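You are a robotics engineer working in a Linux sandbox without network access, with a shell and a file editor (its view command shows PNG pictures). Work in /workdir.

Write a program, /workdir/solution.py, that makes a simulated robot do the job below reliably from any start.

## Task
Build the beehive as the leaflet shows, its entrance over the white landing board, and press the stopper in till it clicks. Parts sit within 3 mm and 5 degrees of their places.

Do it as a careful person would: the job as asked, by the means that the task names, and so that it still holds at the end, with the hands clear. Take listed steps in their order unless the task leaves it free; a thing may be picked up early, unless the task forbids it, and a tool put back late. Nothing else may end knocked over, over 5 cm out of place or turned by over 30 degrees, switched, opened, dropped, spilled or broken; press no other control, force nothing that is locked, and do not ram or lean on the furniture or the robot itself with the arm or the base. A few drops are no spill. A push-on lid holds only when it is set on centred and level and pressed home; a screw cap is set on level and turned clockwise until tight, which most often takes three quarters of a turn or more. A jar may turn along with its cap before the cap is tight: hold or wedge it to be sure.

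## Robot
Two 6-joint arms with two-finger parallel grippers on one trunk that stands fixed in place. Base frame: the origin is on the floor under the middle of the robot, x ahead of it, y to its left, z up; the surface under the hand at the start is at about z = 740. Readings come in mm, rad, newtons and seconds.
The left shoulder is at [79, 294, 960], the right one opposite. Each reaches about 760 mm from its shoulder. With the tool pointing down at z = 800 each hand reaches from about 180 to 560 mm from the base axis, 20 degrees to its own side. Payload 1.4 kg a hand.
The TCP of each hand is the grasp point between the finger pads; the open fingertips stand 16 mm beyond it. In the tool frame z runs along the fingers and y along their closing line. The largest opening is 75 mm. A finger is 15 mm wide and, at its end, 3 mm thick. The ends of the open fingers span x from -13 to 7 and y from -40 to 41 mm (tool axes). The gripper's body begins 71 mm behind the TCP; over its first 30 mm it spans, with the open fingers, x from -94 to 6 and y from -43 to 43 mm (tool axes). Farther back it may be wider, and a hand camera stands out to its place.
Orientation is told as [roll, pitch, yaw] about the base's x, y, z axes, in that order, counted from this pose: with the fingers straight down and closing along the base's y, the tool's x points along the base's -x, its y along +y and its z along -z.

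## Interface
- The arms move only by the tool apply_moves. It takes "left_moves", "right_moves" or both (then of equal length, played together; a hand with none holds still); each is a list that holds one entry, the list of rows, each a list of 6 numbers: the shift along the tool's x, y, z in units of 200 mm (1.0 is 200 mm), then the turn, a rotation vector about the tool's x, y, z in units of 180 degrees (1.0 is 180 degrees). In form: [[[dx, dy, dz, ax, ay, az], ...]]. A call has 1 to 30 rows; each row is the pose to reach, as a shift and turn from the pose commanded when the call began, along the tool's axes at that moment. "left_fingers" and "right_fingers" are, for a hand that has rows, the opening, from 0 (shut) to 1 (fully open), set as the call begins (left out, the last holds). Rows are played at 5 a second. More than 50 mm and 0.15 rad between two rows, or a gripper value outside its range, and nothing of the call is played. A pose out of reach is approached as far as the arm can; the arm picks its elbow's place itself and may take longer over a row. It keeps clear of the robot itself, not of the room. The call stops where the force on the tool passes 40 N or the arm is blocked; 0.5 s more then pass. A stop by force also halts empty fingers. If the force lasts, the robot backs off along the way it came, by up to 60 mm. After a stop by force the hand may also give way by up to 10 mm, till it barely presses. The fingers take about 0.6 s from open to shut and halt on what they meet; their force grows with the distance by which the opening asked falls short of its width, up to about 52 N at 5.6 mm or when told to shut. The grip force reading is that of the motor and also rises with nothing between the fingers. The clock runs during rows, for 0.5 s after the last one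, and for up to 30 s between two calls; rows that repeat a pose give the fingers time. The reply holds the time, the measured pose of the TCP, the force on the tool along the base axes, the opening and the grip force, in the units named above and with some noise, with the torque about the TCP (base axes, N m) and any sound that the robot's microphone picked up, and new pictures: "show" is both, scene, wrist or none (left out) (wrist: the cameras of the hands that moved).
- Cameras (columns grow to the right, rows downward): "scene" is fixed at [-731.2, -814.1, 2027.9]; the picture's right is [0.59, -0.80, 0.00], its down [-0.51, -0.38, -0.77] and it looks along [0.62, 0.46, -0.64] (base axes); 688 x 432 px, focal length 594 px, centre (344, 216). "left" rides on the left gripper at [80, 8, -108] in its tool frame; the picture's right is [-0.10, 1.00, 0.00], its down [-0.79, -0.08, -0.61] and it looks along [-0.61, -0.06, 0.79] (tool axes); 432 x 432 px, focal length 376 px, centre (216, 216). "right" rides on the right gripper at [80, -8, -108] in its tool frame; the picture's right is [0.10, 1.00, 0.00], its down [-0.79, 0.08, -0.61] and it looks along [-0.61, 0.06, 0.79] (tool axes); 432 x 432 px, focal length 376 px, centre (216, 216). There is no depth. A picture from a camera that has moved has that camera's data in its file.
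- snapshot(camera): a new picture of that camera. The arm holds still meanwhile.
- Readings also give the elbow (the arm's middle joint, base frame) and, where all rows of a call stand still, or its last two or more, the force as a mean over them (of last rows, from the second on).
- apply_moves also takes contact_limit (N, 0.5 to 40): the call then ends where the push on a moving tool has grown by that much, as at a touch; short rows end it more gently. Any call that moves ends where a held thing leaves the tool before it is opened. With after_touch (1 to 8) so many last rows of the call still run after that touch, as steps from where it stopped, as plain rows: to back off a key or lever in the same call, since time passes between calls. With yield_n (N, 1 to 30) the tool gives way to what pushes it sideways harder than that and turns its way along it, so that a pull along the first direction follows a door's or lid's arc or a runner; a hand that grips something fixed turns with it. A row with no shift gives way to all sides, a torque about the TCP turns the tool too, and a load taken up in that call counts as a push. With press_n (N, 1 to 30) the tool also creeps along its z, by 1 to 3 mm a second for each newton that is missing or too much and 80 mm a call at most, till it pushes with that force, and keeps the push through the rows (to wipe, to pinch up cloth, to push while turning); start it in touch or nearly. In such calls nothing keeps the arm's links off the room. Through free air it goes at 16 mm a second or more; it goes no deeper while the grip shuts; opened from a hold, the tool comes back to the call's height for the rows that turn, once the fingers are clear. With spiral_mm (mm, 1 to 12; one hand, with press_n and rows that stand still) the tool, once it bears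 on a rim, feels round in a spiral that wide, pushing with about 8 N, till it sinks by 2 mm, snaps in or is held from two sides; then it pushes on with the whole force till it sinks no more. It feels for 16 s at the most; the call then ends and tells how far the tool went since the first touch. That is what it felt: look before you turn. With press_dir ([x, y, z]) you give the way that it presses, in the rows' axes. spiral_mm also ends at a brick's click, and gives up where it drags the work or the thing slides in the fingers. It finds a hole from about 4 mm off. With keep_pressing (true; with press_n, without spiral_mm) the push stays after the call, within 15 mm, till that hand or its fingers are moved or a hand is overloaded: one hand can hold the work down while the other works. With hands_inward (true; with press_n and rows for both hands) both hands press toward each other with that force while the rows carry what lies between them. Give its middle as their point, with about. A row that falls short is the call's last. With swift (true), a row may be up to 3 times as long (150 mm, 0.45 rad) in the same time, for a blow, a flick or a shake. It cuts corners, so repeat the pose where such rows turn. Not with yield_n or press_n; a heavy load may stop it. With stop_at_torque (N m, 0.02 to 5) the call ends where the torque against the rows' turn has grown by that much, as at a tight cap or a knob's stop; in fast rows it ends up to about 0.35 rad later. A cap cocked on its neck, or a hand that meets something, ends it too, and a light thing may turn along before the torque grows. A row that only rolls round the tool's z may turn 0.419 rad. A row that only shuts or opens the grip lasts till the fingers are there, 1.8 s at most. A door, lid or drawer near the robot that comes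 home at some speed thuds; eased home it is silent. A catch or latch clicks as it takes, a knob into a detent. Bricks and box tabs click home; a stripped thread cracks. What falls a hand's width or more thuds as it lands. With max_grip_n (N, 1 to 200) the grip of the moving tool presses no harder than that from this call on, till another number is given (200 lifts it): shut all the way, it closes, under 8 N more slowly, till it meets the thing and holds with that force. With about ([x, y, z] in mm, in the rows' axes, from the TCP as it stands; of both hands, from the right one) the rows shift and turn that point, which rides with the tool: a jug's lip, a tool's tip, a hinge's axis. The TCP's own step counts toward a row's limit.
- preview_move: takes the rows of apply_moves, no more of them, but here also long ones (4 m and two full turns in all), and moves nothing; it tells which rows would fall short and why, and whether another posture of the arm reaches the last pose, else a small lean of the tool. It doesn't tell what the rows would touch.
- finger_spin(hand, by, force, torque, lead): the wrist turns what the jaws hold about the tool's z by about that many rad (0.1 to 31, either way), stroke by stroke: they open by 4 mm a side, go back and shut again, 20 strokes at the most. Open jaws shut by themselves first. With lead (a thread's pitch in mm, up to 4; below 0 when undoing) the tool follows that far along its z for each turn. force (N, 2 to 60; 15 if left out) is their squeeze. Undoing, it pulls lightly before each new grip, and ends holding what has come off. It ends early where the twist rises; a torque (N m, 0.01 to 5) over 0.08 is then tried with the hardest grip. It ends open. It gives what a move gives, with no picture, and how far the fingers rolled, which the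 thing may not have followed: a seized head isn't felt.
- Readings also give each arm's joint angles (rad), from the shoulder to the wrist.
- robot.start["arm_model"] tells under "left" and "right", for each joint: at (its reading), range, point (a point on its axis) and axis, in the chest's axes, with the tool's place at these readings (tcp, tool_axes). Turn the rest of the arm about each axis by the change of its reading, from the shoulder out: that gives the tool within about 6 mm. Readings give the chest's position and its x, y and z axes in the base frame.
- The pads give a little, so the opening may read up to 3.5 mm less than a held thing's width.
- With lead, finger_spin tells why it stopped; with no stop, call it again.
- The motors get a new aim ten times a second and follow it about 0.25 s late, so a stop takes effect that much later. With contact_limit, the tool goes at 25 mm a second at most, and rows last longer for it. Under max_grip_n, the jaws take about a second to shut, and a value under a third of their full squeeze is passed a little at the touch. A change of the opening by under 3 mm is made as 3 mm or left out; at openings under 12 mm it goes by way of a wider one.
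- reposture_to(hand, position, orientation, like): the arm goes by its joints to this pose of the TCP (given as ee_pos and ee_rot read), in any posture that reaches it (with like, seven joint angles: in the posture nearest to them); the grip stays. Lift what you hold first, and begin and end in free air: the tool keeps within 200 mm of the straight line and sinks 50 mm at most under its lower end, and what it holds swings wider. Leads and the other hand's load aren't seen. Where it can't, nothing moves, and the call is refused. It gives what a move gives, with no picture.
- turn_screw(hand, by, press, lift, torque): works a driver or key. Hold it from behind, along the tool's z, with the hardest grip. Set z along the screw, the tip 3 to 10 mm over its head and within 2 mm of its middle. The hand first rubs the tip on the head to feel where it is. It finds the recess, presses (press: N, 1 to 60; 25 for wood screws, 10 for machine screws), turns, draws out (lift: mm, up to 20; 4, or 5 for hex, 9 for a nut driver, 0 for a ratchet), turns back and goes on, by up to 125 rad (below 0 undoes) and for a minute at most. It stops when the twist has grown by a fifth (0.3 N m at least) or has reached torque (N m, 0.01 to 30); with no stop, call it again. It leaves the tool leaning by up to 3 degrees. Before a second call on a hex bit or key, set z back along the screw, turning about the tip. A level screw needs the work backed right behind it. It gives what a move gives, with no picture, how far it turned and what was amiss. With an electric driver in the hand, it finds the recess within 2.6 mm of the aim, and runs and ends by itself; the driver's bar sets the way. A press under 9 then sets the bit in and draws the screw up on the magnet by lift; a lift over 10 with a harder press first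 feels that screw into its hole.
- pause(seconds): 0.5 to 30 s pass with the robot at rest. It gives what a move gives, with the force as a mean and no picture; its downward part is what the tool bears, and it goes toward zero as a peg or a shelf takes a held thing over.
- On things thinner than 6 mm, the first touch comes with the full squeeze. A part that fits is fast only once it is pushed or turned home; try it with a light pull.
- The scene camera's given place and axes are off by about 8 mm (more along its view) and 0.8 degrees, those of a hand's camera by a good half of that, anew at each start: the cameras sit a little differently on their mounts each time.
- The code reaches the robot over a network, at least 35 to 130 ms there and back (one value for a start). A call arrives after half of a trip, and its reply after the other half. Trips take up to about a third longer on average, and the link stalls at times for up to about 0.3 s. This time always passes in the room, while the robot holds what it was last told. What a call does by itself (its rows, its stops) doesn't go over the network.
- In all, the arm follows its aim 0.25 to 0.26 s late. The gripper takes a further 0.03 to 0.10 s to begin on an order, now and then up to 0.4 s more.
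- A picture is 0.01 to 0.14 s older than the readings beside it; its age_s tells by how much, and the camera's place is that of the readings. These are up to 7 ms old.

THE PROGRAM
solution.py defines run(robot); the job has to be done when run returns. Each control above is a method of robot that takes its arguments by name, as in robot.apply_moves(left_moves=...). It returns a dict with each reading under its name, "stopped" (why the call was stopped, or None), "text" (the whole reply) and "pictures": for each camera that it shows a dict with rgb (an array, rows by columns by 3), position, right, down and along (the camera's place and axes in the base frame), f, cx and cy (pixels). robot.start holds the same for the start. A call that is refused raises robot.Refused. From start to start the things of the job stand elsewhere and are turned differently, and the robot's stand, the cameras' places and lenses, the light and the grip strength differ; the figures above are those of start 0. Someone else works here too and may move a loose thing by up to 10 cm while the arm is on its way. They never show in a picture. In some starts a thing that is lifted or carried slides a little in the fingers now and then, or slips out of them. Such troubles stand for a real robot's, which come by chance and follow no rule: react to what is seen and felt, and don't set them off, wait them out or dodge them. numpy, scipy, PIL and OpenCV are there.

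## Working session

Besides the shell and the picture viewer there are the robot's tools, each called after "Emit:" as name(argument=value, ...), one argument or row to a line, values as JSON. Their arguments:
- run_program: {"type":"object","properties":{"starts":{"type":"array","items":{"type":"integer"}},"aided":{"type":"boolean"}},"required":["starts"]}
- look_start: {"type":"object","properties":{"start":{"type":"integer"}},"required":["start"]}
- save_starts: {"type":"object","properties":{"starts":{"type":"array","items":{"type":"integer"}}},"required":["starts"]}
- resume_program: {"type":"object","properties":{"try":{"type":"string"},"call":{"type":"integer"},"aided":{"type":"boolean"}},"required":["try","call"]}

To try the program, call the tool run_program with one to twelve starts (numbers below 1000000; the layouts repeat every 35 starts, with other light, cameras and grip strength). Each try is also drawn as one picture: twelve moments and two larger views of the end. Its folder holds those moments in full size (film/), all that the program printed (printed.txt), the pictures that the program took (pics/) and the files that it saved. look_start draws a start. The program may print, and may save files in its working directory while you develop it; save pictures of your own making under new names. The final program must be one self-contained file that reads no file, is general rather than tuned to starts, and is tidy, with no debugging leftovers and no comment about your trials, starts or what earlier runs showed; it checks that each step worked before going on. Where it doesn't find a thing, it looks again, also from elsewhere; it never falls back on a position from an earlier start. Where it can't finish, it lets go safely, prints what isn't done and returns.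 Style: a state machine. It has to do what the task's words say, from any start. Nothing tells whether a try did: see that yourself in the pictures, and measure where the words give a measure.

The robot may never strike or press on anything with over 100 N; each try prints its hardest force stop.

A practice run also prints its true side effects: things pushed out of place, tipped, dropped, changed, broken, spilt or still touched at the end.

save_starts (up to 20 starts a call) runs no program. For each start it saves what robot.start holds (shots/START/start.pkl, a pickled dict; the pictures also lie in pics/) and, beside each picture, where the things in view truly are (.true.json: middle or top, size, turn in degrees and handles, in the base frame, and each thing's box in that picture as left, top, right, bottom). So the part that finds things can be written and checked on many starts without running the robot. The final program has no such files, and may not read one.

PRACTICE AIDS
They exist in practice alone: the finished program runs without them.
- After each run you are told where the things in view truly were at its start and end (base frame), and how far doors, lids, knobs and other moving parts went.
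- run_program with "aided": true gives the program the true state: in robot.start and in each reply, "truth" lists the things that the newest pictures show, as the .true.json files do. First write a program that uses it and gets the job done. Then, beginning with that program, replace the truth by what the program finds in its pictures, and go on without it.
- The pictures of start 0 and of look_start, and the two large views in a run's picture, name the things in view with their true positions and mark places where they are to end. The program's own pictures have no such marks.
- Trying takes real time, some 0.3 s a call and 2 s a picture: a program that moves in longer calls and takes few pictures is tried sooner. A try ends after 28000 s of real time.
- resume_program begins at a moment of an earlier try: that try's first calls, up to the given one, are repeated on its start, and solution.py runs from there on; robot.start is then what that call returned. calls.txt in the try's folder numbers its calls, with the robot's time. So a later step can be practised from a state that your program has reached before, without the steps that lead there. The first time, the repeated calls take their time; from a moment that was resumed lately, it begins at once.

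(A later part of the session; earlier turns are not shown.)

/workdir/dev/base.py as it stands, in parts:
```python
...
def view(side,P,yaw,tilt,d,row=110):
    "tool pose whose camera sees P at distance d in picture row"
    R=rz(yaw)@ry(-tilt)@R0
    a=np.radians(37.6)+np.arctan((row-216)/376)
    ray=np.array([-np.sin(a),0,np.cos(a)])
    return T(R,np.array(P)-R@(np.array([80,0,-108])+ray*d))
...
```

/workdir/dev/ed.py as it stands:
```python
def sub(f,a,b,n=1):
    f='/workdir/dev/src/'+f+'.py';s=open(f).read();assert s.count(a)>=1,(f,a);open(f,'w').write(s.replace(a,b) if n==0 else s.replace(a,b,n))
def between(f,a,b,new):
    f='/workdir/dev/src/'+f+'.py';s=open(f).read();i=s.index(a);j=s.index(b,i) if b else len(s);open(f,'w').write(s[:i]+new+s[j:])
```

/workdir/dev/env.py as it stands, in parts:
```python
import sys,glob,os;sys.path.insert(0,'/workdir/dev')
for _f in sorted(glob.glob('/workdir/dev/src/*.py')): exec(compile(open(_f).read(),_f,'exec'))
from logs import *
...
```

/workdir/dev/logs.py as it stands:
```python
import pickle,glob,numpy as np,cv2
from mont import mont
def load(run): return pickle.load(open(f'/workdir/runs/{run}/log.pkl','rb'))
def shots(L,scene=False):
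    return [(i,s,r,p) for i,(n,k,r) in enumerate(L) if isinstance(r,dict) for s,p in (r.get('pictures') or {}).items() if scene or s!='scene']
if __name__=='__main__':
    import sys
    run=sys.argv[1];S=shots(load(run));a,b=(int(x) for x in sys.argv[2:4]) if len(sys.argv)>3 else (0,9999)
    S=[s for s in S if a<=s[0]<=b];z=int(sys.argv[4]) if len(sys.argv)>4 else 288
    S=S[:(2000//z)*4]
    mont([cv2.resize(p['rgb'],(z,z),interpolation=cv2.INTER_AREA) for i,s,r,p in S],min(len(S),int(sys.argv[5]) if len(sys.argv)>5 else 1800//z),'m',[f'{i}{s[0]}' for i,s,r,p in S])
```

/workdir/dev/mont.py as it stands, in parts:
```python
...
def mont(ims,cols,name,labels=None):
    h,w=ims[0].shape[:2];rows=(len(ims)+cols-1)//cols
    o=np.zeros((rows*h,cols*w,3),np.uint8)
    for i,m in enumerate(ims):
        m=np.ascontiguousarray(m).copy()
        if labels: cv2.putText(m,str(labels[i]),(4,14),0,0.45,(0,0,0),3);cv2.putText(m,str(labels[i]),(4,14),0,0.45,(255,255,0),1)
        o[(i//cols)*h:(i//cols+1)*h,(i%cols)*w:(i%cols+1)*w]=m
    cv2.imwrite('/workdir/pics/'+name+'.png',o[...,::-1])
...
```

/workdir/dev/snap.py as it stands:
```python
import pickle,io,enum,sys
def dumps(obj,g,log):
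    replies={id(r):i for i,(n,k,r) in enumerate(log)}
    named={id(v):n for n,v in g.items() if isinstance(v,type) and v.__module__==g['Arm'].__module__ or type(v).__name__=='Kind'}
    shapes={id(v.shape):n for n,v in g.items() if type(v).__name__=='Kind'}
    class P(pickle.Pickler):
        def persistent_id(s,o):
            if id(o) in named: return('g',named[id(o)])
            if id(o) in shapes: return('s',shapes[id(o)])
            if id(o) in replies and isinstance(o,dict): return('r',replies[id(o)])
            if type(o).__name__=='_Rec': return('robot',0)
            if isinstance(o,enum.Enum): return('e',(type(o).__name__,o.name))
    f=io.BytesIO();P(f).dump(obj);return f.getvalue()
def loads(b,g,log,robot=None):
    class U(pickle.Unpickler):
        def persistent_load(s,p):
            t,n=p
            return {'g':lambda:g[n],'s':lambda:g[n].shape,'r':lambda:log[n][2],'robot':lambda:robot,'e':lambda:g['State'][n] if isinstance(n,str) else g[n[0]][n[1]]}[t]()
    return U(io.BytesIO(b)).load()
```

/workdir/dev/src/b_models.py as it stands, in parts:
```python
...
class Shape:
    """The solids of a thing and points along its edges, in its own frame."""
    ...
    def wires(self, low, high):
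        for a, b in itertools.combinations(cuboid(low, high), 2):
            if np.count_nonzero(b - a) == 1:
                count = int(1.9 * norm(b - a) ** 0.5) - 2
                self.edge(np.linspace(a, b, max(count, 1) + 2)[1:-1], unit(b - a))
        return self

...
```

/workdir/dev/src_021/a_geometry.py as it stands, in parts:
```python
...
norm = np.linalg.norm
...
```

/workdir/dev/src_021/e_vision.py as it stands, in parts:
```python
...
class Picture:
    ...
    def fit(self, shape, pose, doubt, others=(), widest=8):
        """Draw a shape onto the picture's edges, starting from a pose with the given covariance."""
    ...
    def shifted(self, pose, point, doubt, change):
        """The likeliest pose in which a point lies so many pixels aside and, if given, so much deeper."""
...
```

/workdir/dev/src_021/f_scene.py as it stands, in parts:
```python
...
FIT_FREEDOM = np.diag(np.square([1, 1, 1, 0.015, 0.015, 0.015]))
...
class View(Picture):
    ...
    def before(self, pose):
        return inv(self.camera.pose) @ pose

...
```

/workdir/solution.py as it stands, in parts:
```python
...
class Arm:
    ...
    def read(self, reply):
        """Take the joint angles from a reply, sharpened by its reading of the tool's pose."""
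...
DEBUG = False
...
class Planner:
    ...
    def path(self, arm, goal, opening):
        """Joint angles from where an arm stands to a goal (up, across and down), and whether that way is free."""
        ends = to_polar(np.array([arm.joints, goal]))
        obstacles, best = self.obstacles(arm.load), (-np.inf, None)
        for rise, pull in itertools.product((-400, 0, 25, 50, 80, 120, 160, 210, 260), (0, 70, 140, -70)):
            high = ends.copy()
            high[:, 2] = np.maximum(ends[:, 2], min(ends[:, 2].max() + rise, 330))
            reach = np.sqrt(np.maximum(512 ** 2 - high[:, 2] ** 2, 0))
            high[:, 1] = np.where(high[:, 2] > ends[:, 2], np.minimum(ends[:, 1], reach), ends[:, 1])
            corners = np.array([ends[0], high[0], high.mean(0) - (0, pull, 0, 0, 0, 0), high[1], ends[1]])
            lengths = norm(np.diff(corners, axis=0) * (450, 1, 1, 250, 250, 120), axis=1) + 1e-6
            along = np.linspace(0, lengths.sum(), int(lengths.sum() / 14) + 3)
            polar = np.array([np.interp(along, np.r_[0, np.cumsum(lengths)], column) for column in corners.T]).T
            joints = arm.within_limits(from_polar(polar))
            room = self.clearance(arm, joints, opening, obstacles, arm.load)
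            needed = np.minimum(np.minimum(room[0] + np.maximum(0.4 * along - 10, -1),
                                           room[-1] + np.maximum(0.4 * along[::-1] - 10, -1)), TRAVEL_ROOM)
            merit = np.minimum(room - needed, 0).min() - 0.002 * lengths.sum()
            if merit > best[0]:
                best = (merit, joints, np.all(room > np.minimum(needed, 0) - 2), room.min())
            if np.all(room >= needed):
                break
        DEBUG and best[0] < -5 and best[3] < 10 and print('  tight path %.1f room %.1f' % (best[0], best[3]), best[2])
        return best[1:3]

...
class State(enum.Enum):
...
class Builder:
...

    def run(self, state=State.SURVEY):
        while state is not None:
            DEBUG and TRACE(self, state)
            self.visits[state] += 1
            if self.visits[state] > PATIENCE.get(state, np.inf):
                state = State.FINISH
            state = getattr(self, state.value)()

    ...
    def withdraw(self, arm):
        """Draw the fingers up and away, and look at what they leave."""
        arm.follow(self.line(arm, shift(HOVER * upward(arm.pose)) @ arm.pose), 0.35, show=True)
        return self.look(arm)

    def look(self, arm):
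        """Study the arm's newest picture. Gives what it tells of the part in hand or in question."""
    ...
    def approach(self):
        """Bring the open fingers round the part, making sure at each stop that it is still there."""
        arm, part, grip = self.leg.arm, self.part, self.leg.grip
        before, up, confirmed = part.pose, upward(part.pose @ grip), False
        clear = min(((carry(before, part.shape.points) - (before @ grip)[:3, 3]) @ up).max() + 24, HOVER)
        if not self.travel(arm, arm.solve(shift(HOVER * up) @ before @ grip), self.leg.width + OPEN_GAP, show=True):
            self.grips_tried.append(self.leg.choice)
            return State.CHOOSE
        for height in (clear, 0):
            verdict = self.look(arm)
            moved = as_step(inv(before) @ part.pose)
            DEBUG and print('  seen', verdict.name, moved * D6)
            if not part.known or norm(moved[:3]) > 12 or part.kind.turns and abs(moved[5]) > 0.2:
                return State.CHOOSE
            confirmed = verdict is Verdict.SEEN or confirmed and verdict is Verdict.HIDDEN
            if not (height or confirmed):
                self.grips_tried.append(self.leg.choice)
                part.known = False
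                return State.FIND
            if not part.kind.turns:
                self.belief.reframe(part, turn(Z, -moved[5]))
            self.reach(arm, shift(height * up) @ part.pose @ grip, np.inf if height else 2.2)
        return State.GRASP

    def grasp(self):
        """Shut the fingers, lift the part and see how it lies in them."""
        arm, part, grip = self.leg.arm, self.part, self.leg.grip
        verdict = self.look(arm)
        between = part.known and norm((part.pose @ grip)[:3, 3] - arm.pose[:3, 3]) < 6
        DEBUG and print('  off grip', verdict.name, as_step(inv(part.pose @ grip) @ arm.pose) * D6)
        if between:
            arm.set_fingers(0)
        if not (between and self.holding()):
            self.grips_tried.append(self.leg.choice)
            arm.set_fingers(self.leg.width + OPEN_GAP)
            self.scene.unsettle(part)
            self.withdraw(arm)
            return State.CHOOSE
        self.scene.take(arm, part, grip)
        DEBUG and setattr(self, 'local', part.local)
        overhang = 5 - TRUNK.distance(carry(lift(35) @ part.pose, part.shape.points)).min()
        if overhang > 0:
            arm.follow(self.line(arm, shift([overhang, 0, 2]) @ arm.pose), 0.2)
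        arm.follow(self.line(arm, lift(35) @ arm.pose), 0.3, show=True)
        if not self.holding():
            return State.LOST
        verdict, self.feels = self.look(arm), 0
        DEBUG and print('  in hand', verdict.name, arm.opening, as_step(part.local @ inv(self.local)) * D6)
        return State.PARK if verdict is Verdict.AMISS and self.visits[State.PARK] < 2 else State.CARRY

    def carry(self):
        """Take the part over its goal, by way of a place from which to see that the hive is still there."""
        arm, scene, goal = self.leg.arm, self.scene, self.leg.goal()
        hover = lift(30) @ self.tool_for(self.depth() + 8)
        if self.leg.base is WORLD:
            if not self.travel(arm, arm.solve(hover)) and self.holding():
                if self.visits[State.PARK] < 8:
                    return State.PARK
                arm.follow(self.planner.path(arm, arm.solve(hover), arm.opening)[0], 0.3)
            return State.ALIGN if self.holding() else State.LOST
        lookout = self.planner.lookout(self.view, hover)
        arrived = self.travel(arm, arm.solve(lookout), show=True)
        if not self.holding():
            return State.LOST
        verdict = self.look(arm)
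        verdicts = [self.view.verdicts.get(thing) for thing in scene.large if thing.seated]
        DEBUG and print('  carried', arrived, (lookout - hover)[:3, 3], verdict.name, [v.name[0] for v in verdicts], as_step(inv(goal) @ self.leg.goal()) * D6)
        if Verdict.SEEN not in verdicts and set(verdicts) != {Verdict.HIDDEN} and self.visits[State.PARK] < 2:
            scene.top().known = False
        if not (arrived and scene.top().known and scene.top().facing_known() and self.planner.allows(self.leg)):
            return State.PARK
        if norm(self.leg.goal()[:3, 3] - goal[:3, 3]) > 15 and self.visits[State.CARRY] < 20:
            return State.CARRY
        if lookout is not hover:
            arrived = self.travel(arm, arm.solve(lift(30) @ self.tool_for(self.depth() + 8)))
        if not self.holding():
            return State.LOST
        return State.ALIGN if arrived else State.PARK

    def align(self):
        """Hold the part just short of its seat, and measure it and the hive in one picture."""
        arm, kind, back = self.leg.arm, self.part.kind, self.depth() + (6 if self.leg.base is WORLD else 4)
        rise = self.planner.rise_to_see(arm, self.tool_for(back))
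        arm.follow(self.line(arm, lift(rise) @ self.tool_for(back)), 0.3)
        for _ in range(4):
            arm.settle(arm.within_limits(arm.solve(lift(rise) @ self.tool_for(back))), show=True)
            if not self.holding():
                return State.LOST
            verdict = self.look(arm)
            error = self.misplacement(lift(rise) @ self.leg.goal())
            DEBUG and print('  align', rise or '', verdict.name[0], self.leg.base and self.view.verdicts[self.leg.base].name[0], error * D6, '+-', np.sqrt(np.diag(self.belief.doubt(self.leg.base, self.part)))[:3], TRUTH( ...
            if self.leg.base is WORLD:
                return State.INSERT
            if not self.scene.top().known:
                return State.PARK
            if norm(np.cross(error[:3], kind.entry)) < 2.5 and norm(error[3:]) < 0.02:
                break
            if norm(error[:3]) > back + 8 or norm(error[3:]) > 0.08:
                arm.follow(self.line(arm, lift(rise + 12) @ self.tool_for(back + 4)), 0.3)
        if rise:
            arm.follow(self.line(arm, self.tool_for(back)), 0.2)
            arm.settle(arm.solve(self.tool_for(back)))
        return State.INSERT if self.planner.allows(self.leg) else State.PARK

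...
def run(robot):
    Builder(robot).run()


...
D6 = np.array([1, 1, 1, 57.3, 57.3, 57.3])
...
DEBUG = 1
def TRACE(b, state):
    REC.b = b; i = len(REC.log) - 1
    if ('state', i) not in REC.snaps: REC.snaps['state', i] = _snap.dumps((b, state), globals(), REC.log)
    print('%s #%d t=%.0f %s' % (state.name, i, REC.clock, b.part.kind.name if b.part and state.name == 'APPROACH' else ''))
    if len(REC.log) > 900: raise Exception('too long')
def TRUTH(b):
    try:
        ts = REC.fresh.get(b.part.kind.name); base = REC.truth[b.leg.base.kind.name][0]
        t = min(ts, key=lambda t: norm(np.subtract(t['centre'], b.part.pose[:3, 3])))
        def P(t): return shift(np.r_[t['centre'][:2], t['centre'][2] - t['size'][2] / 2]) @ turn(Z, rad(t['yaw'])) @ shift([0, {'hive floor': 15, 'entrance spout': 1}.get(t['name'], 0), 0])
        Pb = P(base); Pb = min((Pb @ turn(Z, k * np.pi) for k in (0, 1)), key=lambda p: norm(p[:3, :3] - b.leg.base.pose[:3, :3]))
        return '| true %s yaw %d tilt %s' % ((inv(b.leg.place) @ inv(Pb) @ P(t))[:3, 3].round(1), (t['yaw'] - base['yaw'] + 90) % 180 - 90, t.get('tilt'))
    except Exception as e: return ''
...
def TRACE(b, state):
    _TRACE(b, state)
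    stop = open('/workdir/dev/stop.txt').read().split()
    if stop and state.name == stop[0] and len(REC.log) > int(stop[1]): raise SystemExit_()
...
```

```bash
cd /workdir/dev; python3 - <<'E'
from ed import *
sub('h_task','''        verdict = self.look(arm)
        between =''','''        self.look(arm)
        between =''')
sub('h_task',"print('  off grip', verdict.name,","print('  off grip', self.view.verdicts[part].name,")
sub('h_task','''        verdict = self.look(arm)
        verdicts = [self.view''','''        self.look(arm)
        verdicts = [self.view''')
sub('h_task',"(lookout - hover)[:3, 3], verdict.name,","(lookout - hover)[:3, 3], self.view.verdicts[self.part].name,")
sub('h_task','''            verdict = self.look(arm)
            error = self.mis''','''            self.look(arm)
            error = self.mis''')
sub('h_task',"print('  align', rise or '', verdict.name[0],","print('  align', rise or '', self.view.verdicts[self.part].name[0],")
sub('g_planner',"best = (merit, joints, np.all(room > np.minimum(needed, 0) - 2), room.min())","best = (merit, joints, np.all(room > np.minimum(needed, 0) - 2))\n                DEBUG and setattr(self, 'room', room.min())")
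sub('g_planner',"best[3] < 10 and print('  tight path %.1f room %.1f' % (best[0], best[3]), best[2])","self.room < 10 and print('  tight path %.1f room %.1f' % (best[0], self.room), best[2])")
sub('g_planner',"return best[1:3]","return best[1:]")
E
cat > /workdir/dev/clean.py <<'E'
import glob, re, ast, sys, collections
src = '\n\n'.join(open(f).read().strip('\n') + '\n' for f in sorted(glob.glob('/workdir/dev/src/*.py')))
src = ''.join(l for l in src.splitlines(True) if not l.strip().startswith('DEBUG'))
src = re.sub(r'\n{4,}', '\n\n\n', src).rstrip('\n') + '\n'
src = src.replace('def run(self, state=State.SURVEY):\n', 'def run(self):\n        state = State.SURVEY\n')
out = sys.argv[1] if len(sys.argv) > 1 else '/workdir/solution.py'
open(out, 'w').write(src)
tree = ast.parse(src)
for i, l in enumerate(src.splitlines(), 1):
    if len(l) > 120 or l != l.rstrip(): print('long', i, len(l), l[:150])
loads = collections.Counter([n.id for n in ast.walk(tree) if isinstance(n, ast.Name) and isinstance(n.ctx, ast.Load)] + [n.attr for n in ast.walk(tree) if isinstance(n, ast.Attribute) and isinstance(n.ctx, ast.Load)])
defs = {n.name for n in ast.walk(tree) if isinstance(n, (ast.FunctionDef, ast.ClassDef))} | {n.id for n in ast.walk(tree) if isinstance(n, ast.Name) and isinstance(n.ctx, ast.Store)} | {n.attr for n in ast.walk(tree) if isinstance(n, ast.Attribute) and isinstance(n.ctx, ast.Store)}
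print('never read:', sorted(d for d in defs if not loads[d] and not d.startswith('_')))
for f in ast.walk(tree):
    if isinstance(f, ast.FunctionDef):
        st = {n.id for n in ast.walk(f) if isinstance(n, ast.Name) and isinstance(n.ctx, ast.Store)} | {a.arg for a in f.args.args}
        ld = {n.id for n in ast.walk(f) if isinstance(n, ast.Name) and isinstance(n.ctx, ast.Load)}
        if st - ld - {'_', 'self'}: print('unused in', f.name, st - ld - {'_', 'self'})
assert not re.search(r'DEBUG|TRUTH|TRACE|D6|truth|open\(', src)
print(len(src.splitlines()), 'lines')
E
python3 clean.py /tmp/clean.py; python3 -c "import pyflakes" 2>&1; python3 -c "import pycodestyle" 2>&1
```

```text
long 284 121     shape = Shape().wires((-outer, -outer, foot), (outer, outer, top)).wires((-inner, -inner, foot), (inner, inner, top))
long 1083 125         for thing in sorted(things, key=lambda thing: (not thing.known, thing in self.small and thing.parent is not view.arm,
long 1120 124             second = view.fit(shape, view.shifted(pose, points.mean(0), moved, offset), 4 * doubt + 9 * FIT_FREEDOM, others)
never read: ['align', 'approach', 'check', 'choose', 'examine', 'finish', 'grasp', 'insert', 'lost', 'park', 'press', 'release', 'survey', 'tow']
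2104 lines
Traceback (most recent call last):
  File "<string>", line 1, in <module>
    import pyflakes
ModuleNotFoundError: No module named 'pyflakes'
Traceback (most recent call last):
  File "<string>", line 1, in <module>
    import pycodestyle
ModuleNotFoundError: No module named 'pycodestyle'
```

```bash
cd /workdir/dev; python3 - <<'E'
from ed import *
sub('b_models','''    shape = Shape().wires((-outer, -outer, foot), (outer, outer, top)).wires((-inner, -inner, foot), (inner, inner, top))
''','''    shape = Shape()
    for half in (outer, inner):
        shape.wires((-half, -half, foot), (half, half, top))
''')
sub('f_scene','''        for thing in sorted(things, key=lambda thing: (not thing.known, thing in self.small and thing.parent is not view.arm,
                                                       norm(view.before(thing.pose)[:3, 3]))):
''','''        def telling_first(thing):
            minor = thing in self.small and thing.parent is not view.arm
            return not thing.known, minor, norm(view.before(thing.pose)[:3, 3])

        for thing in sorted(things, key=telling_first):
''')
sub('f_scene','''            second = view.fit(shape, view.shifted(pose, points.mean(0), moved, offset), 4 * doubt + 9 * FIT_FREEDOM, others)
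''','''            start = view.shifted(pose, points.mean(0), moved, offset)
            second = view.fit(shape, start, 4 * doubt + 9 * FIT_FREEDOM, others)
''')
E
python3 clean.py; cd ..; grep -h -B1 -A3 "^LOST" runs/0{19,20,21,32}_*/out.txt | cut -c1-140 | head -40; grep -c "^LOST" runs/0{19,20,21,32}_*/out.txt | grep -v ":0"; grep ELSEWHERE runs/0{19,20,21,32}_*/out.txt | grep -v "start21\|start56\|start26\|start61" | cut -c6-150 | head -50
```

```text
never read: ['align', 'approach', 'check', 'choose', 'examine', 'finish', 'grasp', 'insert', 'lost', 'park', 'press', 'release', 'survey', 'tow']
2110 lines
  check ['A', 'G', 'H', 'H'] [ 0.6  0.1  0.3 -0.3  0.1  0. ] | true [ 0.3 -0.6 -1.7] yaw 0 tilt 3
LOST #91 t=212 
CHOOSE #93 t=216 
FIND #93 t=216 
CHOOSE #115 t=259 
--
   NOTE call 172 stopped in row 8 (left hand): the held thing left the tool; 
LOST #172 t=412 
CHOOSE #174 t=417 
FIND #174 t=417 
CHOOSE #178 t=443 
--
   NOTE call 108 stopped in row 4 (left hand): the held thing left the tool; 
LOST #108 t=266 
CHOOSE #110 t=270 
  plan cost 3.5 left tilt 14 hold 0 to seat
APPROACH #110 t=270 green brood box
--
   NOTE call 25 stopped in row 5 (left hand): the held thing left the tool; 
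LOST #25 t=71 
CHOOSE #27 t=75 
EXAMINE #27 t=75 
CHOOSE #28 t=107 
runs/019_start14/out.txt:1
runs/019_start6/out.txt:1
runs/020_start24/out.txt:1
runs/021_start21/out.txt:1
020_start12/out.txt:   ELSEWHERE call 51 brood divider [331.0, 47.0, 752.0] 55.0 0 was [[261.0, 105.0, 752.0]]
020_start18/out.txt:   ELSEWHERE call 107 blue honey box [369.0, 579.0, 763.0] 69.0 0 was [[433.0, 548.0, 763.0]]
020_start18/out.txt:   ELSEWHERE call 108 blue honey box [347.0, 589.0, 763.0] 68.0 0 was [[369.0, 579.0, 763.0]]
020_start20/out.txt:   ELSEWHERE call 39 entrance spout [399.0, -74.0, 756.0] -11.0 1 was [[394.0, -70.0, 753.0]]
020_start20/out.txt:   ELSEWHERE call 172 vent stopper [577.0, -251.0, 753.0] -124.0 0 was [[606.0, -197.0, 753.0]]
020_start22/out.txt:   ELSEWHERE call 112 green brood box [456.0, 434.0, 770.0] -88.0 0 was [[501.0, 364.0, 770.0]]
020_start23/out.txt:   ELSEWHERE call 18 yellow nest box [318.0, 359.0, 770.0] -86.0 0 was [[351.0, 293.0, 770.0]]
020_start24/out.txt:   ELSEWHERE call 40 entrance spout [324.0, -142.0, 753.0] 68.0 0 was [[302.0, -170.0, 753.0]]
020_start24/out.txt:   ELSEWHERE call 41 entrance spout [364.0, -92.0, 753.0] 66.0 0 was [[324.0, -142.0, 753.0]]
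021_start28/out.txt:   ELSEWHERE call 4 feeder cup [463.0, -371.0, 753.0] 79.0 0 was [[630.0, -304.0, 753.0]]
021_start29/out.txt:   ELSEWHERE call 6 feeder cup [244.0, -154.0, 753.0] 159.0 0 was [[538.0, -373.0, 753.0]]
021_start30/out.txt:   ELSEWHERE call 126 feeder cup [451.0, -173.0, 759.0] 122.0 0 was [[369.0, -35.0, 753.0]]
021_start34/out.txt:   ELSEWHERE call 40 entrance spout [535.0, -143.0, 753.0] -17.0 0 was [[479.0, -158.0, 753.0]]
021_start34/out.txt:   ELSEWHERE call 41 entrance spout [551.0, -139.0, 753.0] -16.0 0 was [[535.0, -143.0, 753.0]]
032_start8/out.txt:   ELSEWHERE call 53 entrance spout [234.0, -279.0, 753.0] 124.0 0 was [[232.0, -201.0, 753.0]]
```

Emit:
run_program(
  starts=[100,101,102,103,104,105,106,107,108,109,110,111],
)

```text
start 100: the program ran to its end; ended at 493 s after 213 calls; force stops 0; side effects: none; picture: runs/034_start100/film.png
truly, at the start (base frame, mm): hive floor middle [442.0, 160.0, 759.0], turned -99.0 degrees; yellow nest box middle [331.0, 413.0, 770.0], turned 92.0 degrees; entrance spout middle [376.0, -370.0, 753.0], turned -2.0 degrees; brood divider middle [270.0, -45.0, 752.0], turned -76.0 degrees; green brood box middle [528.0, 363.0, 770.0], turned -89.0 degrees; blue honey box middle [365.0, 622.0, 763.0], turned 22.0 degrees; feeder cup middle [451.0, -171.0, 753.0], turned 123.0 degrees; feeder cup middle [369.0, -35.0, 753.0], turned -97.0 degrees; red hive roof middle [505.0, -35.0, 758.0], turned -90.0 degrees; vent stopper middle [309.0, -257.0, 753.0], turned 118.0 degrees; stopper holder middle [420.0, -245.0, 748.0], turned -90.0 degrees
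truly, at the end (base frame, mm): hive floor middle [442.0, 160.0, 759.0], turned -98.0 degrees; yellow nest box middle [457.0, 158.0, 798.0], turned -98.0 degrees; entrance spout middle [387.0, 169.0, 791.0], turned -99.0 degrees; green brood box middle [457.0, 158.0, 848.0], turned -98.0 degrees; blue honey box middle [457.0, 159.0, 891.0], turned -98.0 degrees; red hive roof middle [456.0, 159.0, 922.0], turned -98.0 degrees; vent stopper middle [456.0, 159.0, 924.0], turned 160.0 degrees; stopper holder middle [420.0, -245.0, 748.0], turned -90.0 degrees

start 101: the program ran to its end; ended at 549 s after 233 calls; force stops 0; side effects: none; picture: runs/034_start101/film.png
truly, at the start (base frame, mm): hive floor middle [453.0, 71.0, 759.0], turned -96.0 degrees; yellow nest box middle [360.0, 308.0, 770.0], turned -98.0 degrees; entrance spout middle [379.0, -388.0, 753.0], turned 100.0 degrees; brood divider middle [353.0, -242.0, 752.0], turned -27.0 degrees; green brood box middle [569.0, 297.0, 770.0], turned -89.0 degrees; blue honey box middle [499.0, 523.0, 763.0], turned 119.0 degrees; feeder cup middle [487.0, -445.0, 753.0], turned -129.0 degrees; feeder cup middle [541.0, -304.0, 753.0], turned 25.0 degrees; red hive roof middle [533.0, -137.0, 758.0], turned -101.0 degrees; vent stopper middle [580.0, -403.0, 753.0], turned 28.0 degrees; stopper holder middle [470.0, -345.0, 748.0], turned -90.0 degrees
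truly, at the end (base frame, mm): hive floor middle [454.0, 71.0, 759.0], turned -96.0 degrees; yellow nest box middle [469.0, 69.0, 798.0], turned -96.0 degrees; entrance spout middle [397.0, 77.0, 791.0], turned -96.0 degrees; green brood box middle [468.0, 69.0, 848.0], turned -96.0 degrees; blue honey box middle [468.0, 69.0, 891.0], turned 84.0 degrees; red hive roof middle [467.0, 68.0, 922.0], turned -96.0 degrees; vent stopper middle [467.0, 68.0, 924.0], turned 79.0 degrees; stopper holder middle [470.0, -345.0, 748.0], turned -90.0 degrees

start 102: the program ran to its end; ended at 464 s after 203 calls; force stops 0; side effects: none; picture: runs/034_start102/film.png
truly, at the start (base frame, mm): hive floor middle [352.0, 67.0, 759.0], turned 176.0 degrees; yellow nest box middle [328.0, 286.0, 770.0], turned -108.0 degrees; entrance spout middle [254.0, -137.0, 753.0], turned -94.0 degrees; brood divider middle [323.0, -350.0, 752.0], turned -96.0 degrees; green brood box middle [519.0, 279.0, 770.0], turned -95.0 degrees; blue honey box middle [330.0, 492.0, 763.0], turned -13.0 degrees; feeder cup middle [618.0, -315.0, 753.0], turned 57.0 degrees; feeder cup middle [354.0, -232.0, 753.0], turned -29.0 degrees; red hive roof middle [510.0, -153.0, 758.0], turned -90.0 degrees; vent stopper middle [356.0, -98.0, 753.0], turned -179.0 degrees; stopper holder middle [420.0, -345.0, 748.0], turned -90.0 degrees; leaflet middle [728.0, 8.0, 873.0], turned -92.0 degrees
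truly, at the end (base frame, mm): hive floor middle [352.0, 67.0, 759.0], turned 176.0 degrees; yellow nest box middle [351.0, 51.0, 798.0], turned 176.0 degrees; entrance spout middle [356.0, 122.0, 791.0], turned 176.0 degrees; green brood box middle [350.0, 51.0, 848.0], turned 176.0 degrees; blue honey box middle [350.0, 51.0, 891.0], turned -4.0 degrees; red hive roof middle [349.0, 51.0, 922.0], turned -4.0 degrees; vent stopper middle [349.0, 51.0, 924.0], turned 177.0 degrees; stopper holder middle [420.0, -345.0, 748.0], turned -90.0 degrees

start 103: the program ran to its end; ended at 465 s after 195 calls; force stops 0; side effects: none; picture: runs/034_start103/film.png
truly, at the start (base frame, mm): hive floor middle [367.0, 71.0, 759.0], turned -93.0 degrees; yellow nest box middle [244.0, 272.0, 770.0], turned -102.0 degrees; entrance spout middle [333.0, -487.0, 753.0], turned -145.0 degrees; brood divider middle [242.0, -95.0, 752.0], turned 173.0 degrees; green brood box middle [463.0, 265.0, 770.0], turned -85.0 degrees; blue honey box middle [408.0, 500.0, 763.0], turned 13.0 degrees; feeder cup middle [472.0, -285.0, 753.0], turned 67.0 degrees; feeder cup middle [194.0, -185.0, 753.0], turned -87.0 degrees; red hive roof middle [450.0, -147.0, 758.0], turned -12.0 degrees; vent stopper middle [282.0, -266.0, 753.0], turned -51.0 degrees; stopper holder middle [370.0, -345.0, 748.0], turned -90.0 degrees
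truly, at the end (base frame, mm): hive floor middle [367.0, 71.0, 759.0], turned -93.0 degrees; yellow nest box middle [383.0, 70.0, 798.0], turned -93.0 degrees; entrance spout middle [311.0, 74.0, 791.0], turned -93.0 degrees; green brood box middle [383.0, 69.0, 848.0], turned -93.0 degrees; blue honey box middle [382.0, 69.0, 891.0], turned -93.0 degrees; red hive roof middle [382.0, 69.0, 922.0], turned -93.0 degrees; vent stopper middle [382.0, 69.0, 924.0], turned -45.0 degrees; stopper holder middle [370.0, -345.0, 748.0], turned -90.0 degrees

start 104: the program ran to its end; ended at 517 s after 219 calls; force stops 0; side effects: none; picture: runs/034_start104/film.png
truly, at the start (base frame, mm): hive floor middle [391.0, 181.0, 759.0], turned 93.0 degrees; yellow nest box middle [327.0, 456.0, 770.0], turned -69.0 degrees; entrance spout middle [479.0, -158.0, 753.0], turned -36.0 degrees; brood divider middle [333.0, -183.0, 752.0], turned -118.0 degrees; green brood box middle [557.0, 391.0, 770.0], turned 27.0 degrees; blue honey box middle [402.0, 652.0, 763.0], turned 101.0 degrees; feeder cup middle [405.0, -57.0, 753.0], turned -87.0 degrees; feeder cup middle [461.0, -314.0, 753.0], turned 67.0 degrees; red hive roof middle [584.0, -34.0, 758.0], turned -96.0 degrees; vent stopper middle [562.0, -315.0, 753.0], turned -74.0 degrees; stopper holder middle [470.0, -245.0, 748.0], turned -90.0 degrees
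truly, at the end (base frame, mm): hive floor middle [391.0, 181.0, 759.0], turned 93.0 degrees; yellow nest box middle [376.0, 181.0, 798.0], turned 93.0 degrees; green brood box middle [375.0, 180.0, 848.0], turned 93.0 degrees; blue honey box middle [375.0, 180.0, 891.0], turned -87.0 degrees; red hive roof middle [374.0, 179.0, 922.0], turned -87.0 degrees; vent stopper middle [374.0, 179.0, 924.0], turned -7.0 degrees; stopper holder middle [470.0, -245.0, 748.0], turned -90.0 degrees

start 105: the program ran to its end; ended at 582 s after 237 calls; force stops 0; side effects: none; picture: runs/034_start105/film.png
truly, at the start (base frame, mm): hive floor middle [407.0, 179.0, 759.0], turned 98.0 degrees; yellow nest box middle [249.0, 419.0, 770.0], turned -168.0 degrees; entrance spout middle [561.0, -180.0, 753.0], turned -84.0 degrees; brood divider middle [212.0, -82.0, 752.0], turned -152.0 degrees; green brood box middle [468.0, 378.0, 770.0], turned -88.0 degrees; blue honey box middle [492.0, 576.0, 763.0], turned 4.0 degrees; feeder cup middle [523.0, -245.0, 753.0], turned 116.0 degrees; feeder cup middle [372.0, -317.0, 753.0], turned 19.0 degrees; red hive roof middle [406.0, -101.0, 758.0], turned -79.0 degrees; vent stopper middle [251.0, -259.0, 753.0], turned 88.0 degrees; stopper holder middle [370.0, -245.0, 748.0], turned -90.0 degrees; leaflet middle [669.0, 108.0, 873.0], turned -93.0 degrees
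truly, at the end (base frame, mm): hive floor middle [407.0, 179.0, 759.0], turned 98.0 degrees; yellow nest box middle [392.0, 176.0, 798.0], turned 98.0 degrees; green brood box middle [392.0, 176.0, 848.0], turned -82.0 degrees; blue honey box middle [392.0, 176.0, 891.0], turned -82.0 degrees; red hive roof middle [391.0, 176.0, 922.0], turned -82.0 degrees; vent stopper middle [391.0, 176.0, 924.0], turned 145.0 degrees; stopper holder middle [370.0, -245.0, 748.0], turned -90.0 degrees

start 106: the program ran to its end; ended at 706 s after 302 calls; force stops 0; side effects: none; picture: runs/034_start106/film.png
truly, at the start (base frame, mm): hive floor middle [389.0, 172.0, 759.0], turned -84.0 degrees; yellow nest box middle [267.0, 363.0, 770.0], turned -95.0 degrees; entrance spout middle [579.0, 93.0, 753.0], turned -21.0 degrees; brood divider middle [293.0, -76.0, 752.0], turned -60.0 degrees; green brood box middle [490.0, 367.0, 770.0], turned -91.0 degrees; blue honey box middle [440.0, 575.0, 763.0], turned 109.0 degrees; feeder cup middle [648.0, -299.0, 753.0], turned -37.0 degrees; feeder cup middle [548.0, -211.0, 753.0], turned 103.0 degrees; red hive roof middle [510.0, -53.0, 758.0], turned -71.0 degrees; vent stopper middle [344.0, -237.0, 753.0], turned -146.0 degrees; stopper holder middle [420.0, -245.0, 748.0], turned -90.0 degrees; leaflet middle [734.0, 161.0, 873.0], turned -91.0 degrees
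truly, at the end (base frame, mm): hive floor middle [390.0, 172.0, 759.0], turned -84.0 degrees; yellow nest box middle [405.0, 173.0, 798.0], turned -84.0 degrees; entrance spout middle [334.0, 166.0, 791.0], turned -83.0 degrees; green brood box middle [405.0, 173.0, 848.0], turned -84.0 degrees; red hive roof middle [404.0, 173.0, 922.0], turned -84.0 degrees; vent stopper middle [404.0, 173.0, 924.0], turned -109.0 degrees; stopper holder middle [420.0, -245.0, 748.0], turned -90.0 degrees

start 107: the program ran to its end; ended at 554 s after 222 calls; force stops 0; side effects: none; picture: runs/034_start107/film.png
truly, at the start (base frame, mm): hive floor middle [339.0, 110.0, 759.0], turned -17.0 degrees; yellow nest box middle [300.0, 320.0, 770.0], turned -93.0 degrees; entrance spout middle [360.0, -183.0, 753.0], turned -169.0 degrees; brood divider middle [716.0, -188.0, 752.0], turned 3.0 degrees; green brood box middle [524.0, 357.0, 770.0], turned 99.0 degrees; blue honey box middle [586.0, 593.0, 763.0], turned 29.0 degrees; feeder cup middle [358.0, -314.0, 753.0], turned -19.0 degrees; feeder cup middle [490.0, -180.0, 753.0], turned 9.0 degrees; red hive roof middle [559.0, -8.0, 758.0], turned -77.0 degrees; vent stopper middle [337.0, -85.0, 753.0], turned 0.0 degrees; stopper holder middle [470.0, -295.0, 748.0], turned -90.0 degrees
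truly, at the end (base frame, mm): hive floor middle [340.0, 111.0, 759.0], turned -17.0 degrees; yellow nest box middle [344.0, 125.0, 798.0], turned -17.0 degrees; entrance spout middle [323.0, 56.0, 791.0], turned -17.0 degrees; green brood box middle [344.0, 124.0, 848.0], turned -17.0 degrees; red hive roof middle [344.0, 125.0, 922.0], turned 163.0 degrees; vent stopper middle [344.0, 125.0, 924.0], turned 15.0 degrees; stopper holder middle [470.0, -295.0, 748.0], turned -90.0 degrees

start 108: the program ran to its end; ended at 490 s after 204 calls; force stops 0; side effects: none; picture: runs/034_start108/film.png
truly, at the start (base frame, mm): hive floor middle [419.0, 69.0, 759.0], turned -84.0 degrees; yellow nest box middle [357.0, 261.0, 770.0], turned -91.0 degrees; entrance spout middle [653.0, -243.0, 753.0], turned -109.0 degrees; brood divider middle [334.0, -103.0, 752.0], turned 72.0 degrees; green brood box middle [539.0, 259.0, 770.0], turned -96.0 degrees; blue honey box middle [525.0, 465.0, 763.0], turned -162.0 degrees; feeder cup middle [236.0, -128.0, 753.0], turned -144.0 degrees; feeder cup middle [486.0, -246.0, 753.0], turned 131.0 degrees; red hive roof middle [527.0, -124.0, 758.0], turned -86.0 degrees; vent stopper middle [321.0, -353.0, 753.0], turned -107.0 degrees; stopper holder middle [420.0, -345.0, 748.0], turned -90.0 degrees; leaflet middle [739.0, 187.0, 873.0], turned -88.0 degrees
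truly, at the end (base frame, mm): hive floor middle [419.0, 69.0, 759.0], turned -84.0 degrees; yellow nest box middle [434.0, 71.0, 798.0], turned -84.0 degrees; entrance spout middle [363.0, 63.0, 791.0], turned -83.0 degrees; green brood box middle [434.0, 70.0, 848.0], turned -84.0 degrees; blue honey box middle [434.0, 70.0, 891.0], turned 96.0 degrees; red hive roof middle [433.0, 69.0, 922.0], turned -84.0 degrees; vent stopper middle [433.0, 69.0, 924.0], turned -27.0 degrees; stopper holder middle [420.0, -345.0, 748.0], turned -90.0 degrees

start 109: the program ran to its end; ended at 537 s after 229 calls; force stops 0; side effects: none; picture: runs/034_start109/film.png
truly, at the start (base frame, mm): hive floor middle [336.0, 106.0, 759.0], turned -89.0 degrees; yellow nest box middle [250.0, 312.0, 770.0], turned 8.0 degrees; entrance spout middle [304.0, -436.0, 753.0], turned 103.0 degrees; brood divider middle [253.0, -133.0, 752.0], turned -160.0 degrees; green brood box middle [454.0, 319.0, 770.0], turned 153.0 degrees; blue honey box middle [343.0, 541.0, 763.0], turned 93.0 degrees; feeder cup middle [453.0, -316.0, 753.0], turned 115.0 degrees; feeder cup middle [559.0, -358.0, 753.0], turned -151.0 degrees; red hive roof middle [452.0, -76.0, 758.0], turned -91.0 degrees; vent stopper middle [410.0, -217.0, 753.0], turned -38.0 degrees; stopper holder middle [370.0, -295.0, 748.0], turned -90.0 degrees; leaflet middle [683.0, 148.0, 873.0], turned -96.0 degrees
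truly, at the end (base frame, mm): hive floor middle [336.0, 106.0, 759.0], turned -89.0 degrees; yellow nest box middle [351.0, 106.0, 798.0], turned -89.0 degrees; entrance spout middle [280.0, 105.0, 791.0], turned -89.0 degrees; green brood box middle [351.0, 106.0, 848.0], turned 91.0 degrees; blue honey box middle [351.0, 106.0, 891.0], turned -89.0 degrees; red hive roof middle [350.0, 105.0, 922.0], turned -89.0 degrees; vent stopper middle [350.0, 105.0, 924.0], turned 7.0 degrees; stopper holder middle [370.0, -295.0, 748.0], turned -90.0 degrees

start 110: the program ran to its end; ended at 540 s after 223 calls; force stops 0; side effects: none; picture: runs/034_start110/film.png
truly, at the start (base frame, mm): hive floor middle [440.0, 120.0, 759.0], turned -90.0 degrees; yellow nest box middle [380.0, 293.0, 770.0], turned 93.0 degrees; entrance spout middle [414.0, -209.0, 753.0], turned -20.0 degrees; brood divider middle [304.0, -160.0, 752.0], turned -1.0 degrees; green brood box middle [556.0, 335.0, 770.0], turned -102.0 degrees; blue honey box middle [464.0, 514.0, 763.0], turned 172.0 degrees; feeder cup middle [387.0, -31.0, 753.0], turned 73.0 degrees; feeder cup middle [446.0, -129.0, 753.0], turned -1.0 degrees; red hive roof middle [557.0, -71.0, 758.0], turned -86.0 degrees; vent stopper middle [412.0, -339.0, 753.0], turned -39.0 degrees; stopper holder middle [470.0, -295.0, 748.0], turned -90.0 degrees
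truly, at the end (base frame, mm): hive floor middle [440.0, 120.0, 759.0], turned -90.0 degrees; yellow nest box middle [455.0, 120.0, 798.0], turned -90.0 degrees; entrance spout middle [384.0, 120.0, 791.0], turned -90.0 degrees; green brood box middle [455.0, 120.0, 848.0], turned -90.0 degrees; blue honey box middle [454.0, 120.0, 891.0], turned 90.0 degrees; red hive roof middle [454.0, 120.0, 922.0], turned -90.0 degrees; vent stopper middle [454.0, 120.0, 924.0], turned 9.0 degrees; stopper holder middle [470.0, -295.0, 748.0], turned -90.0 degrees

start 111: the program ran to its end; ended at 540 s after 219 calls; force stops 0; side effects: none; picture: runs/034_start111/film.png
truly, at the start (base frame, mm): hive floor middle [422.0, 96.0, 759.0], turned -90.0 degrees; yellow nest box middle [310.0, 301.0, 770.0], turned -77.0 degrees; entrance spout middle [296.0, -283.0, 753.0], turned 24.0 degrees; brood divider middle [312.0, -102.0, 752.0], turned 37.0 degrees; green brood box middle [542.0, 332.0, 770.0], turned 176.0 degrees; blue honey box middle [405.0, 589.0, 763.0], turned 7.0 degrees; feeder cup middle [359.0, -254.0, 753.0], turned -71.0 degrees; feeder cup middle [539.0, -227.0, 753.0], turned 141.0 degrees; red hive roof middle [543.0, -100.0, 758.0], turned -92.0 degrees; vent stopper middle [411.0, -406.0, 753.0], turned 122.0 degrees; stopper holder middle [470.0, -295.0, 748.0], turned -90.0 degrees
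truly, at the end (base frame, mm): hive floor middle [422.0, 96.0, 759.0], turned -90.0 degrees; yellow nest box middle [438.0, 97.0, 798.0], turned -90.0 degrees; entrance spout middle [366.0, 97.0, 791.0], turned -90.0 degrees; green brood box middle [437.0, 96.0, 848.0], turned 91.0 degrees; blue honey box middle [437.0, 96.0, 891.0], turned -89.0 degrees; red hive roof middle [437.0, 96.0, 922.0], turned -89.0 degrees; vent stopper middle [437.0, 96.0, 924.0], turned -179.0 degrees; stopper holder middle [470.0, -295.0, 748.0], turned -90.0 degrees
```

```bash
cd /workdir/runs/034_start104; ls; ls film; ls pics | head -8; ls pics | wc -l; cat printed.txt; head -5 calls.txt; tail -12 calls.txt | cut -c1-200; cat ../034_*/printed.txt | wc -c; grep -il "snap\|click" ../034_*/calls.txt
```

```text
calls.txt
film
film.png
pics
printed.txt
solution.py
00_0s.png
01_23s.png
02_64s.png
03_90s.png
04_119s.png
05_152s.png
06_188s.png
07_234s.png
08_296s.png
09_377s.png
10_443s.png
11_517s.png
000_left.json
000_left.png
000_right.json
000_right.png
000_scene.json
000_scene.png
003_right.json
003_right.png
228
1 2.6 s apply_moves
2 3.4 s apply_moves
3 4.5 s apply_moves
4 6.1 s apply_moves
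5 7.9 s apply_moves
208 495.8 s apply_moves
209 498.2 s apply_moves
210 500.6 s apply_moves
211 502.6 s apply_moves
212 504.5 s apply_moves
213 506.5 s apply_moves
214 508.5 s apply_moves
215 510.7 s apply_moves
216 511.9 s apply_moves
217 513.5 s apply_moves
218 516.3 s apply_moves
219 517.1 s apply_moves
0
```

View /workdir/runs/034_start104/film.png

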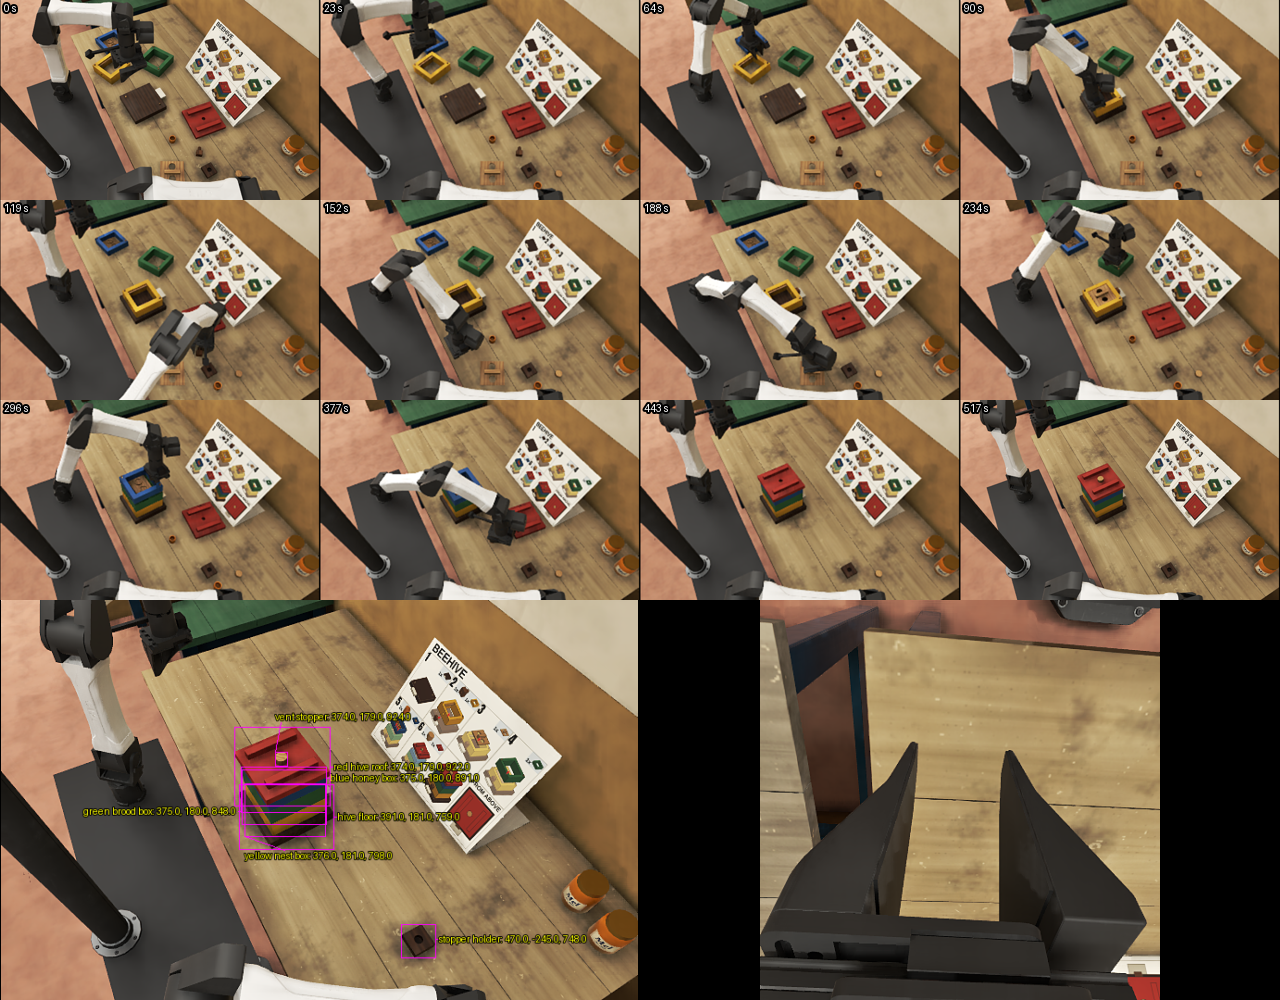

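```bash
cd /workdir/dev; cat env.py | head -40; python3 - <<'E'
from env import *
for run,c in (('019_start6',None),('019_start14',None),('020_start24',None),('021_start21',None)):
    L=load(run)
    for i,(n,k,r) in enumerate(L):
        if isinstance(r,dict) and r.get('stopped') and 'left the tool' in r['text']:
            s='left' if 'left_moves' in k else 'right'
            print(run,i,len(k[s+'_moves'][0]),[ (L[j][2]['clock'],L[j][2][s+'_ee_pos'],L[j][2][s+'_grip_width']) for j in (i-2,i-1,i)], r.get('heard'), L[i+1][2].get('heard'))
E
grep -B12 "^LOST" ../runs/020_start24/out.txt | cut -c1-120 | head -14
```

```text
import sys,glob,os;sys.path.insert(0,'/workdir/dev')
for _f in sorted(glob.glob('/workdir/dev/src/*.py')): exec(compile(open(_f).read(),_f,'exec'))
from logs import *
import json
np.set_printoptions(precision=2,suppress=True,linewidth=170)
KINDS={k.name:k for k in(FLOOR,NEST,BROOD,HONEY,ROOF,DIVIDER,SPOUT,CUP,STOPPER,HOLDER,JAR)};KINDS['sealed honey jar']=JAR
def truepose(t):
    off={'hive floor':15,'entrance spout':0.5}.get(t['name'],0)
    return shift(np.r_[t['centre'][:2],t['foot_top_z'][0]])@turn(Z,rad(t['yaw']))@shift([0,off,0])
def draw(pic,items,z=2,mask=True):
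    im=np.clip(pic.rgb,0,255).astype(np.uint8)
    if mask: im[pic.blocked]=im[pic.blocked]//2+np.uint8([60,0,60])
    im=cv2.resize(im,None,fx=z,fy=z,interpolation=cv2.INTER_CUBIC)
    for k,(sh,X_) in enumerate(items):
        for u in pic.outline(sh,X_,[o for j,o in enumerate(items) if j!=k])[1]: cv2.circle(im,tuple(((u+0.5)*z*16-8).round().astype(int)),int(8*z),(0,255,255),-1,cv2.LINE_AA,4)
    return im
import snap,functools
View.__setstate__ = lambda s, d: s.__dict__.update(d, blocked=np.unpackbits(d['blocked']).reshape(432, 432) > 0)
D6=np.array([1,1,1,57.3,57.3,57.3])
@functools.lru_cache(3)
def rundata(run): return load(run),pickle.load(open(f'/workdir/runs/{run}/snaps.pkl','rb'))
def snapshot(run,kind,i):
    L,S=rundata(run);return snap.loads(S[kind,i],globals(),L)
019_start6 172 14 [(406.7, [534.3, -68.7, 792.9], 17.7), (408.8, [536.2, -69.9, 831.1], 17.7), (412.1, [504.7, -44.9, 1042.6], 0.0)] None None
020_start24 108 22 [(262.4, [559.6, 279.8, 785.5], 19.8), (264.2, [560.8, 279.2, 821.1], 19.8), (266.2, [571.9, 279.0, 917.1], 0.0)] None None
021_start21 25 5 [(67.2, [314.8, 259.7, 785.4], 37.7), (69.2, [314.8, 259.6, 785.5], 20.0), (71.0, [311.8, 264.5, 826.1], 0.0)] None None
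CHECK #98 t=245 
  check ['S'] [-0.5  1.2  0.8 -0.2 -0.3  0.1] | true [0.  1.  0.5] yaw 0 tilt 0
CHOOSE #98 t=245 
  plan cost 3.5 left tilt 14 hold 0 to seat
APPROACH #98 t=245 green brood box
  seen SEEN [ 0.1  0.2 -0.   0.  -0.  -0. ]
  seen SEEN [ 0.1  0.2 -0.   0.  -0.  -0. ]
GRASP #105 t=261 
  off grip SEEN [ 0.   0.8 -0.1 -0.1  0.1  0.2]
  in hand SEEN 19.8 [-0.1 -0.2 -0.4 -0.  -0.1  0.2]
CARRY #107 t=264 
   NOTE call 108 stopped in row 4 (left hand): the held thing left the tool; 
LOST #108 t=266 
```

```bash
cd /workdir/dev; python3 - <<'E'
from env import *
import glob,json
ims=[];labs=[]
for d in sorted(glob.glob('/workdir/runs/034_start1*')):
    f=sorted(glob.glob(d+'/film/*.png'))[-1]; im=cv2.imread(f)[...,::-1]
    hsv=cv2.cvtColor(np.ascontiguousarray(im),cv2.COLOR_RGB2HSV); m=((hsv[...,1]<45)&(hsv[...,2]>170)).astype(np.uint8); m[:, :im.shape[1]//2]=0; m[int(im.shape[0]*.7):]=0
    m=cv2.morphologyEx(m,cv2.MORPH_CLOSE,np.ones((9,9)));n,l,st,c=cv2.connectedComponentsWithStats(m)
    h,w=im.shape[:2]
    ims.append(cv2.resize(im[0:int(h*.72),int(w*.5):int(w*.95)],(300,300),interpolation=cv2.INTER_AREA));labs.append(d[-3:])
print(im.shape)
mont(ims,4,'m',labs)
E
```

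```text
(400, 640, 3)
```

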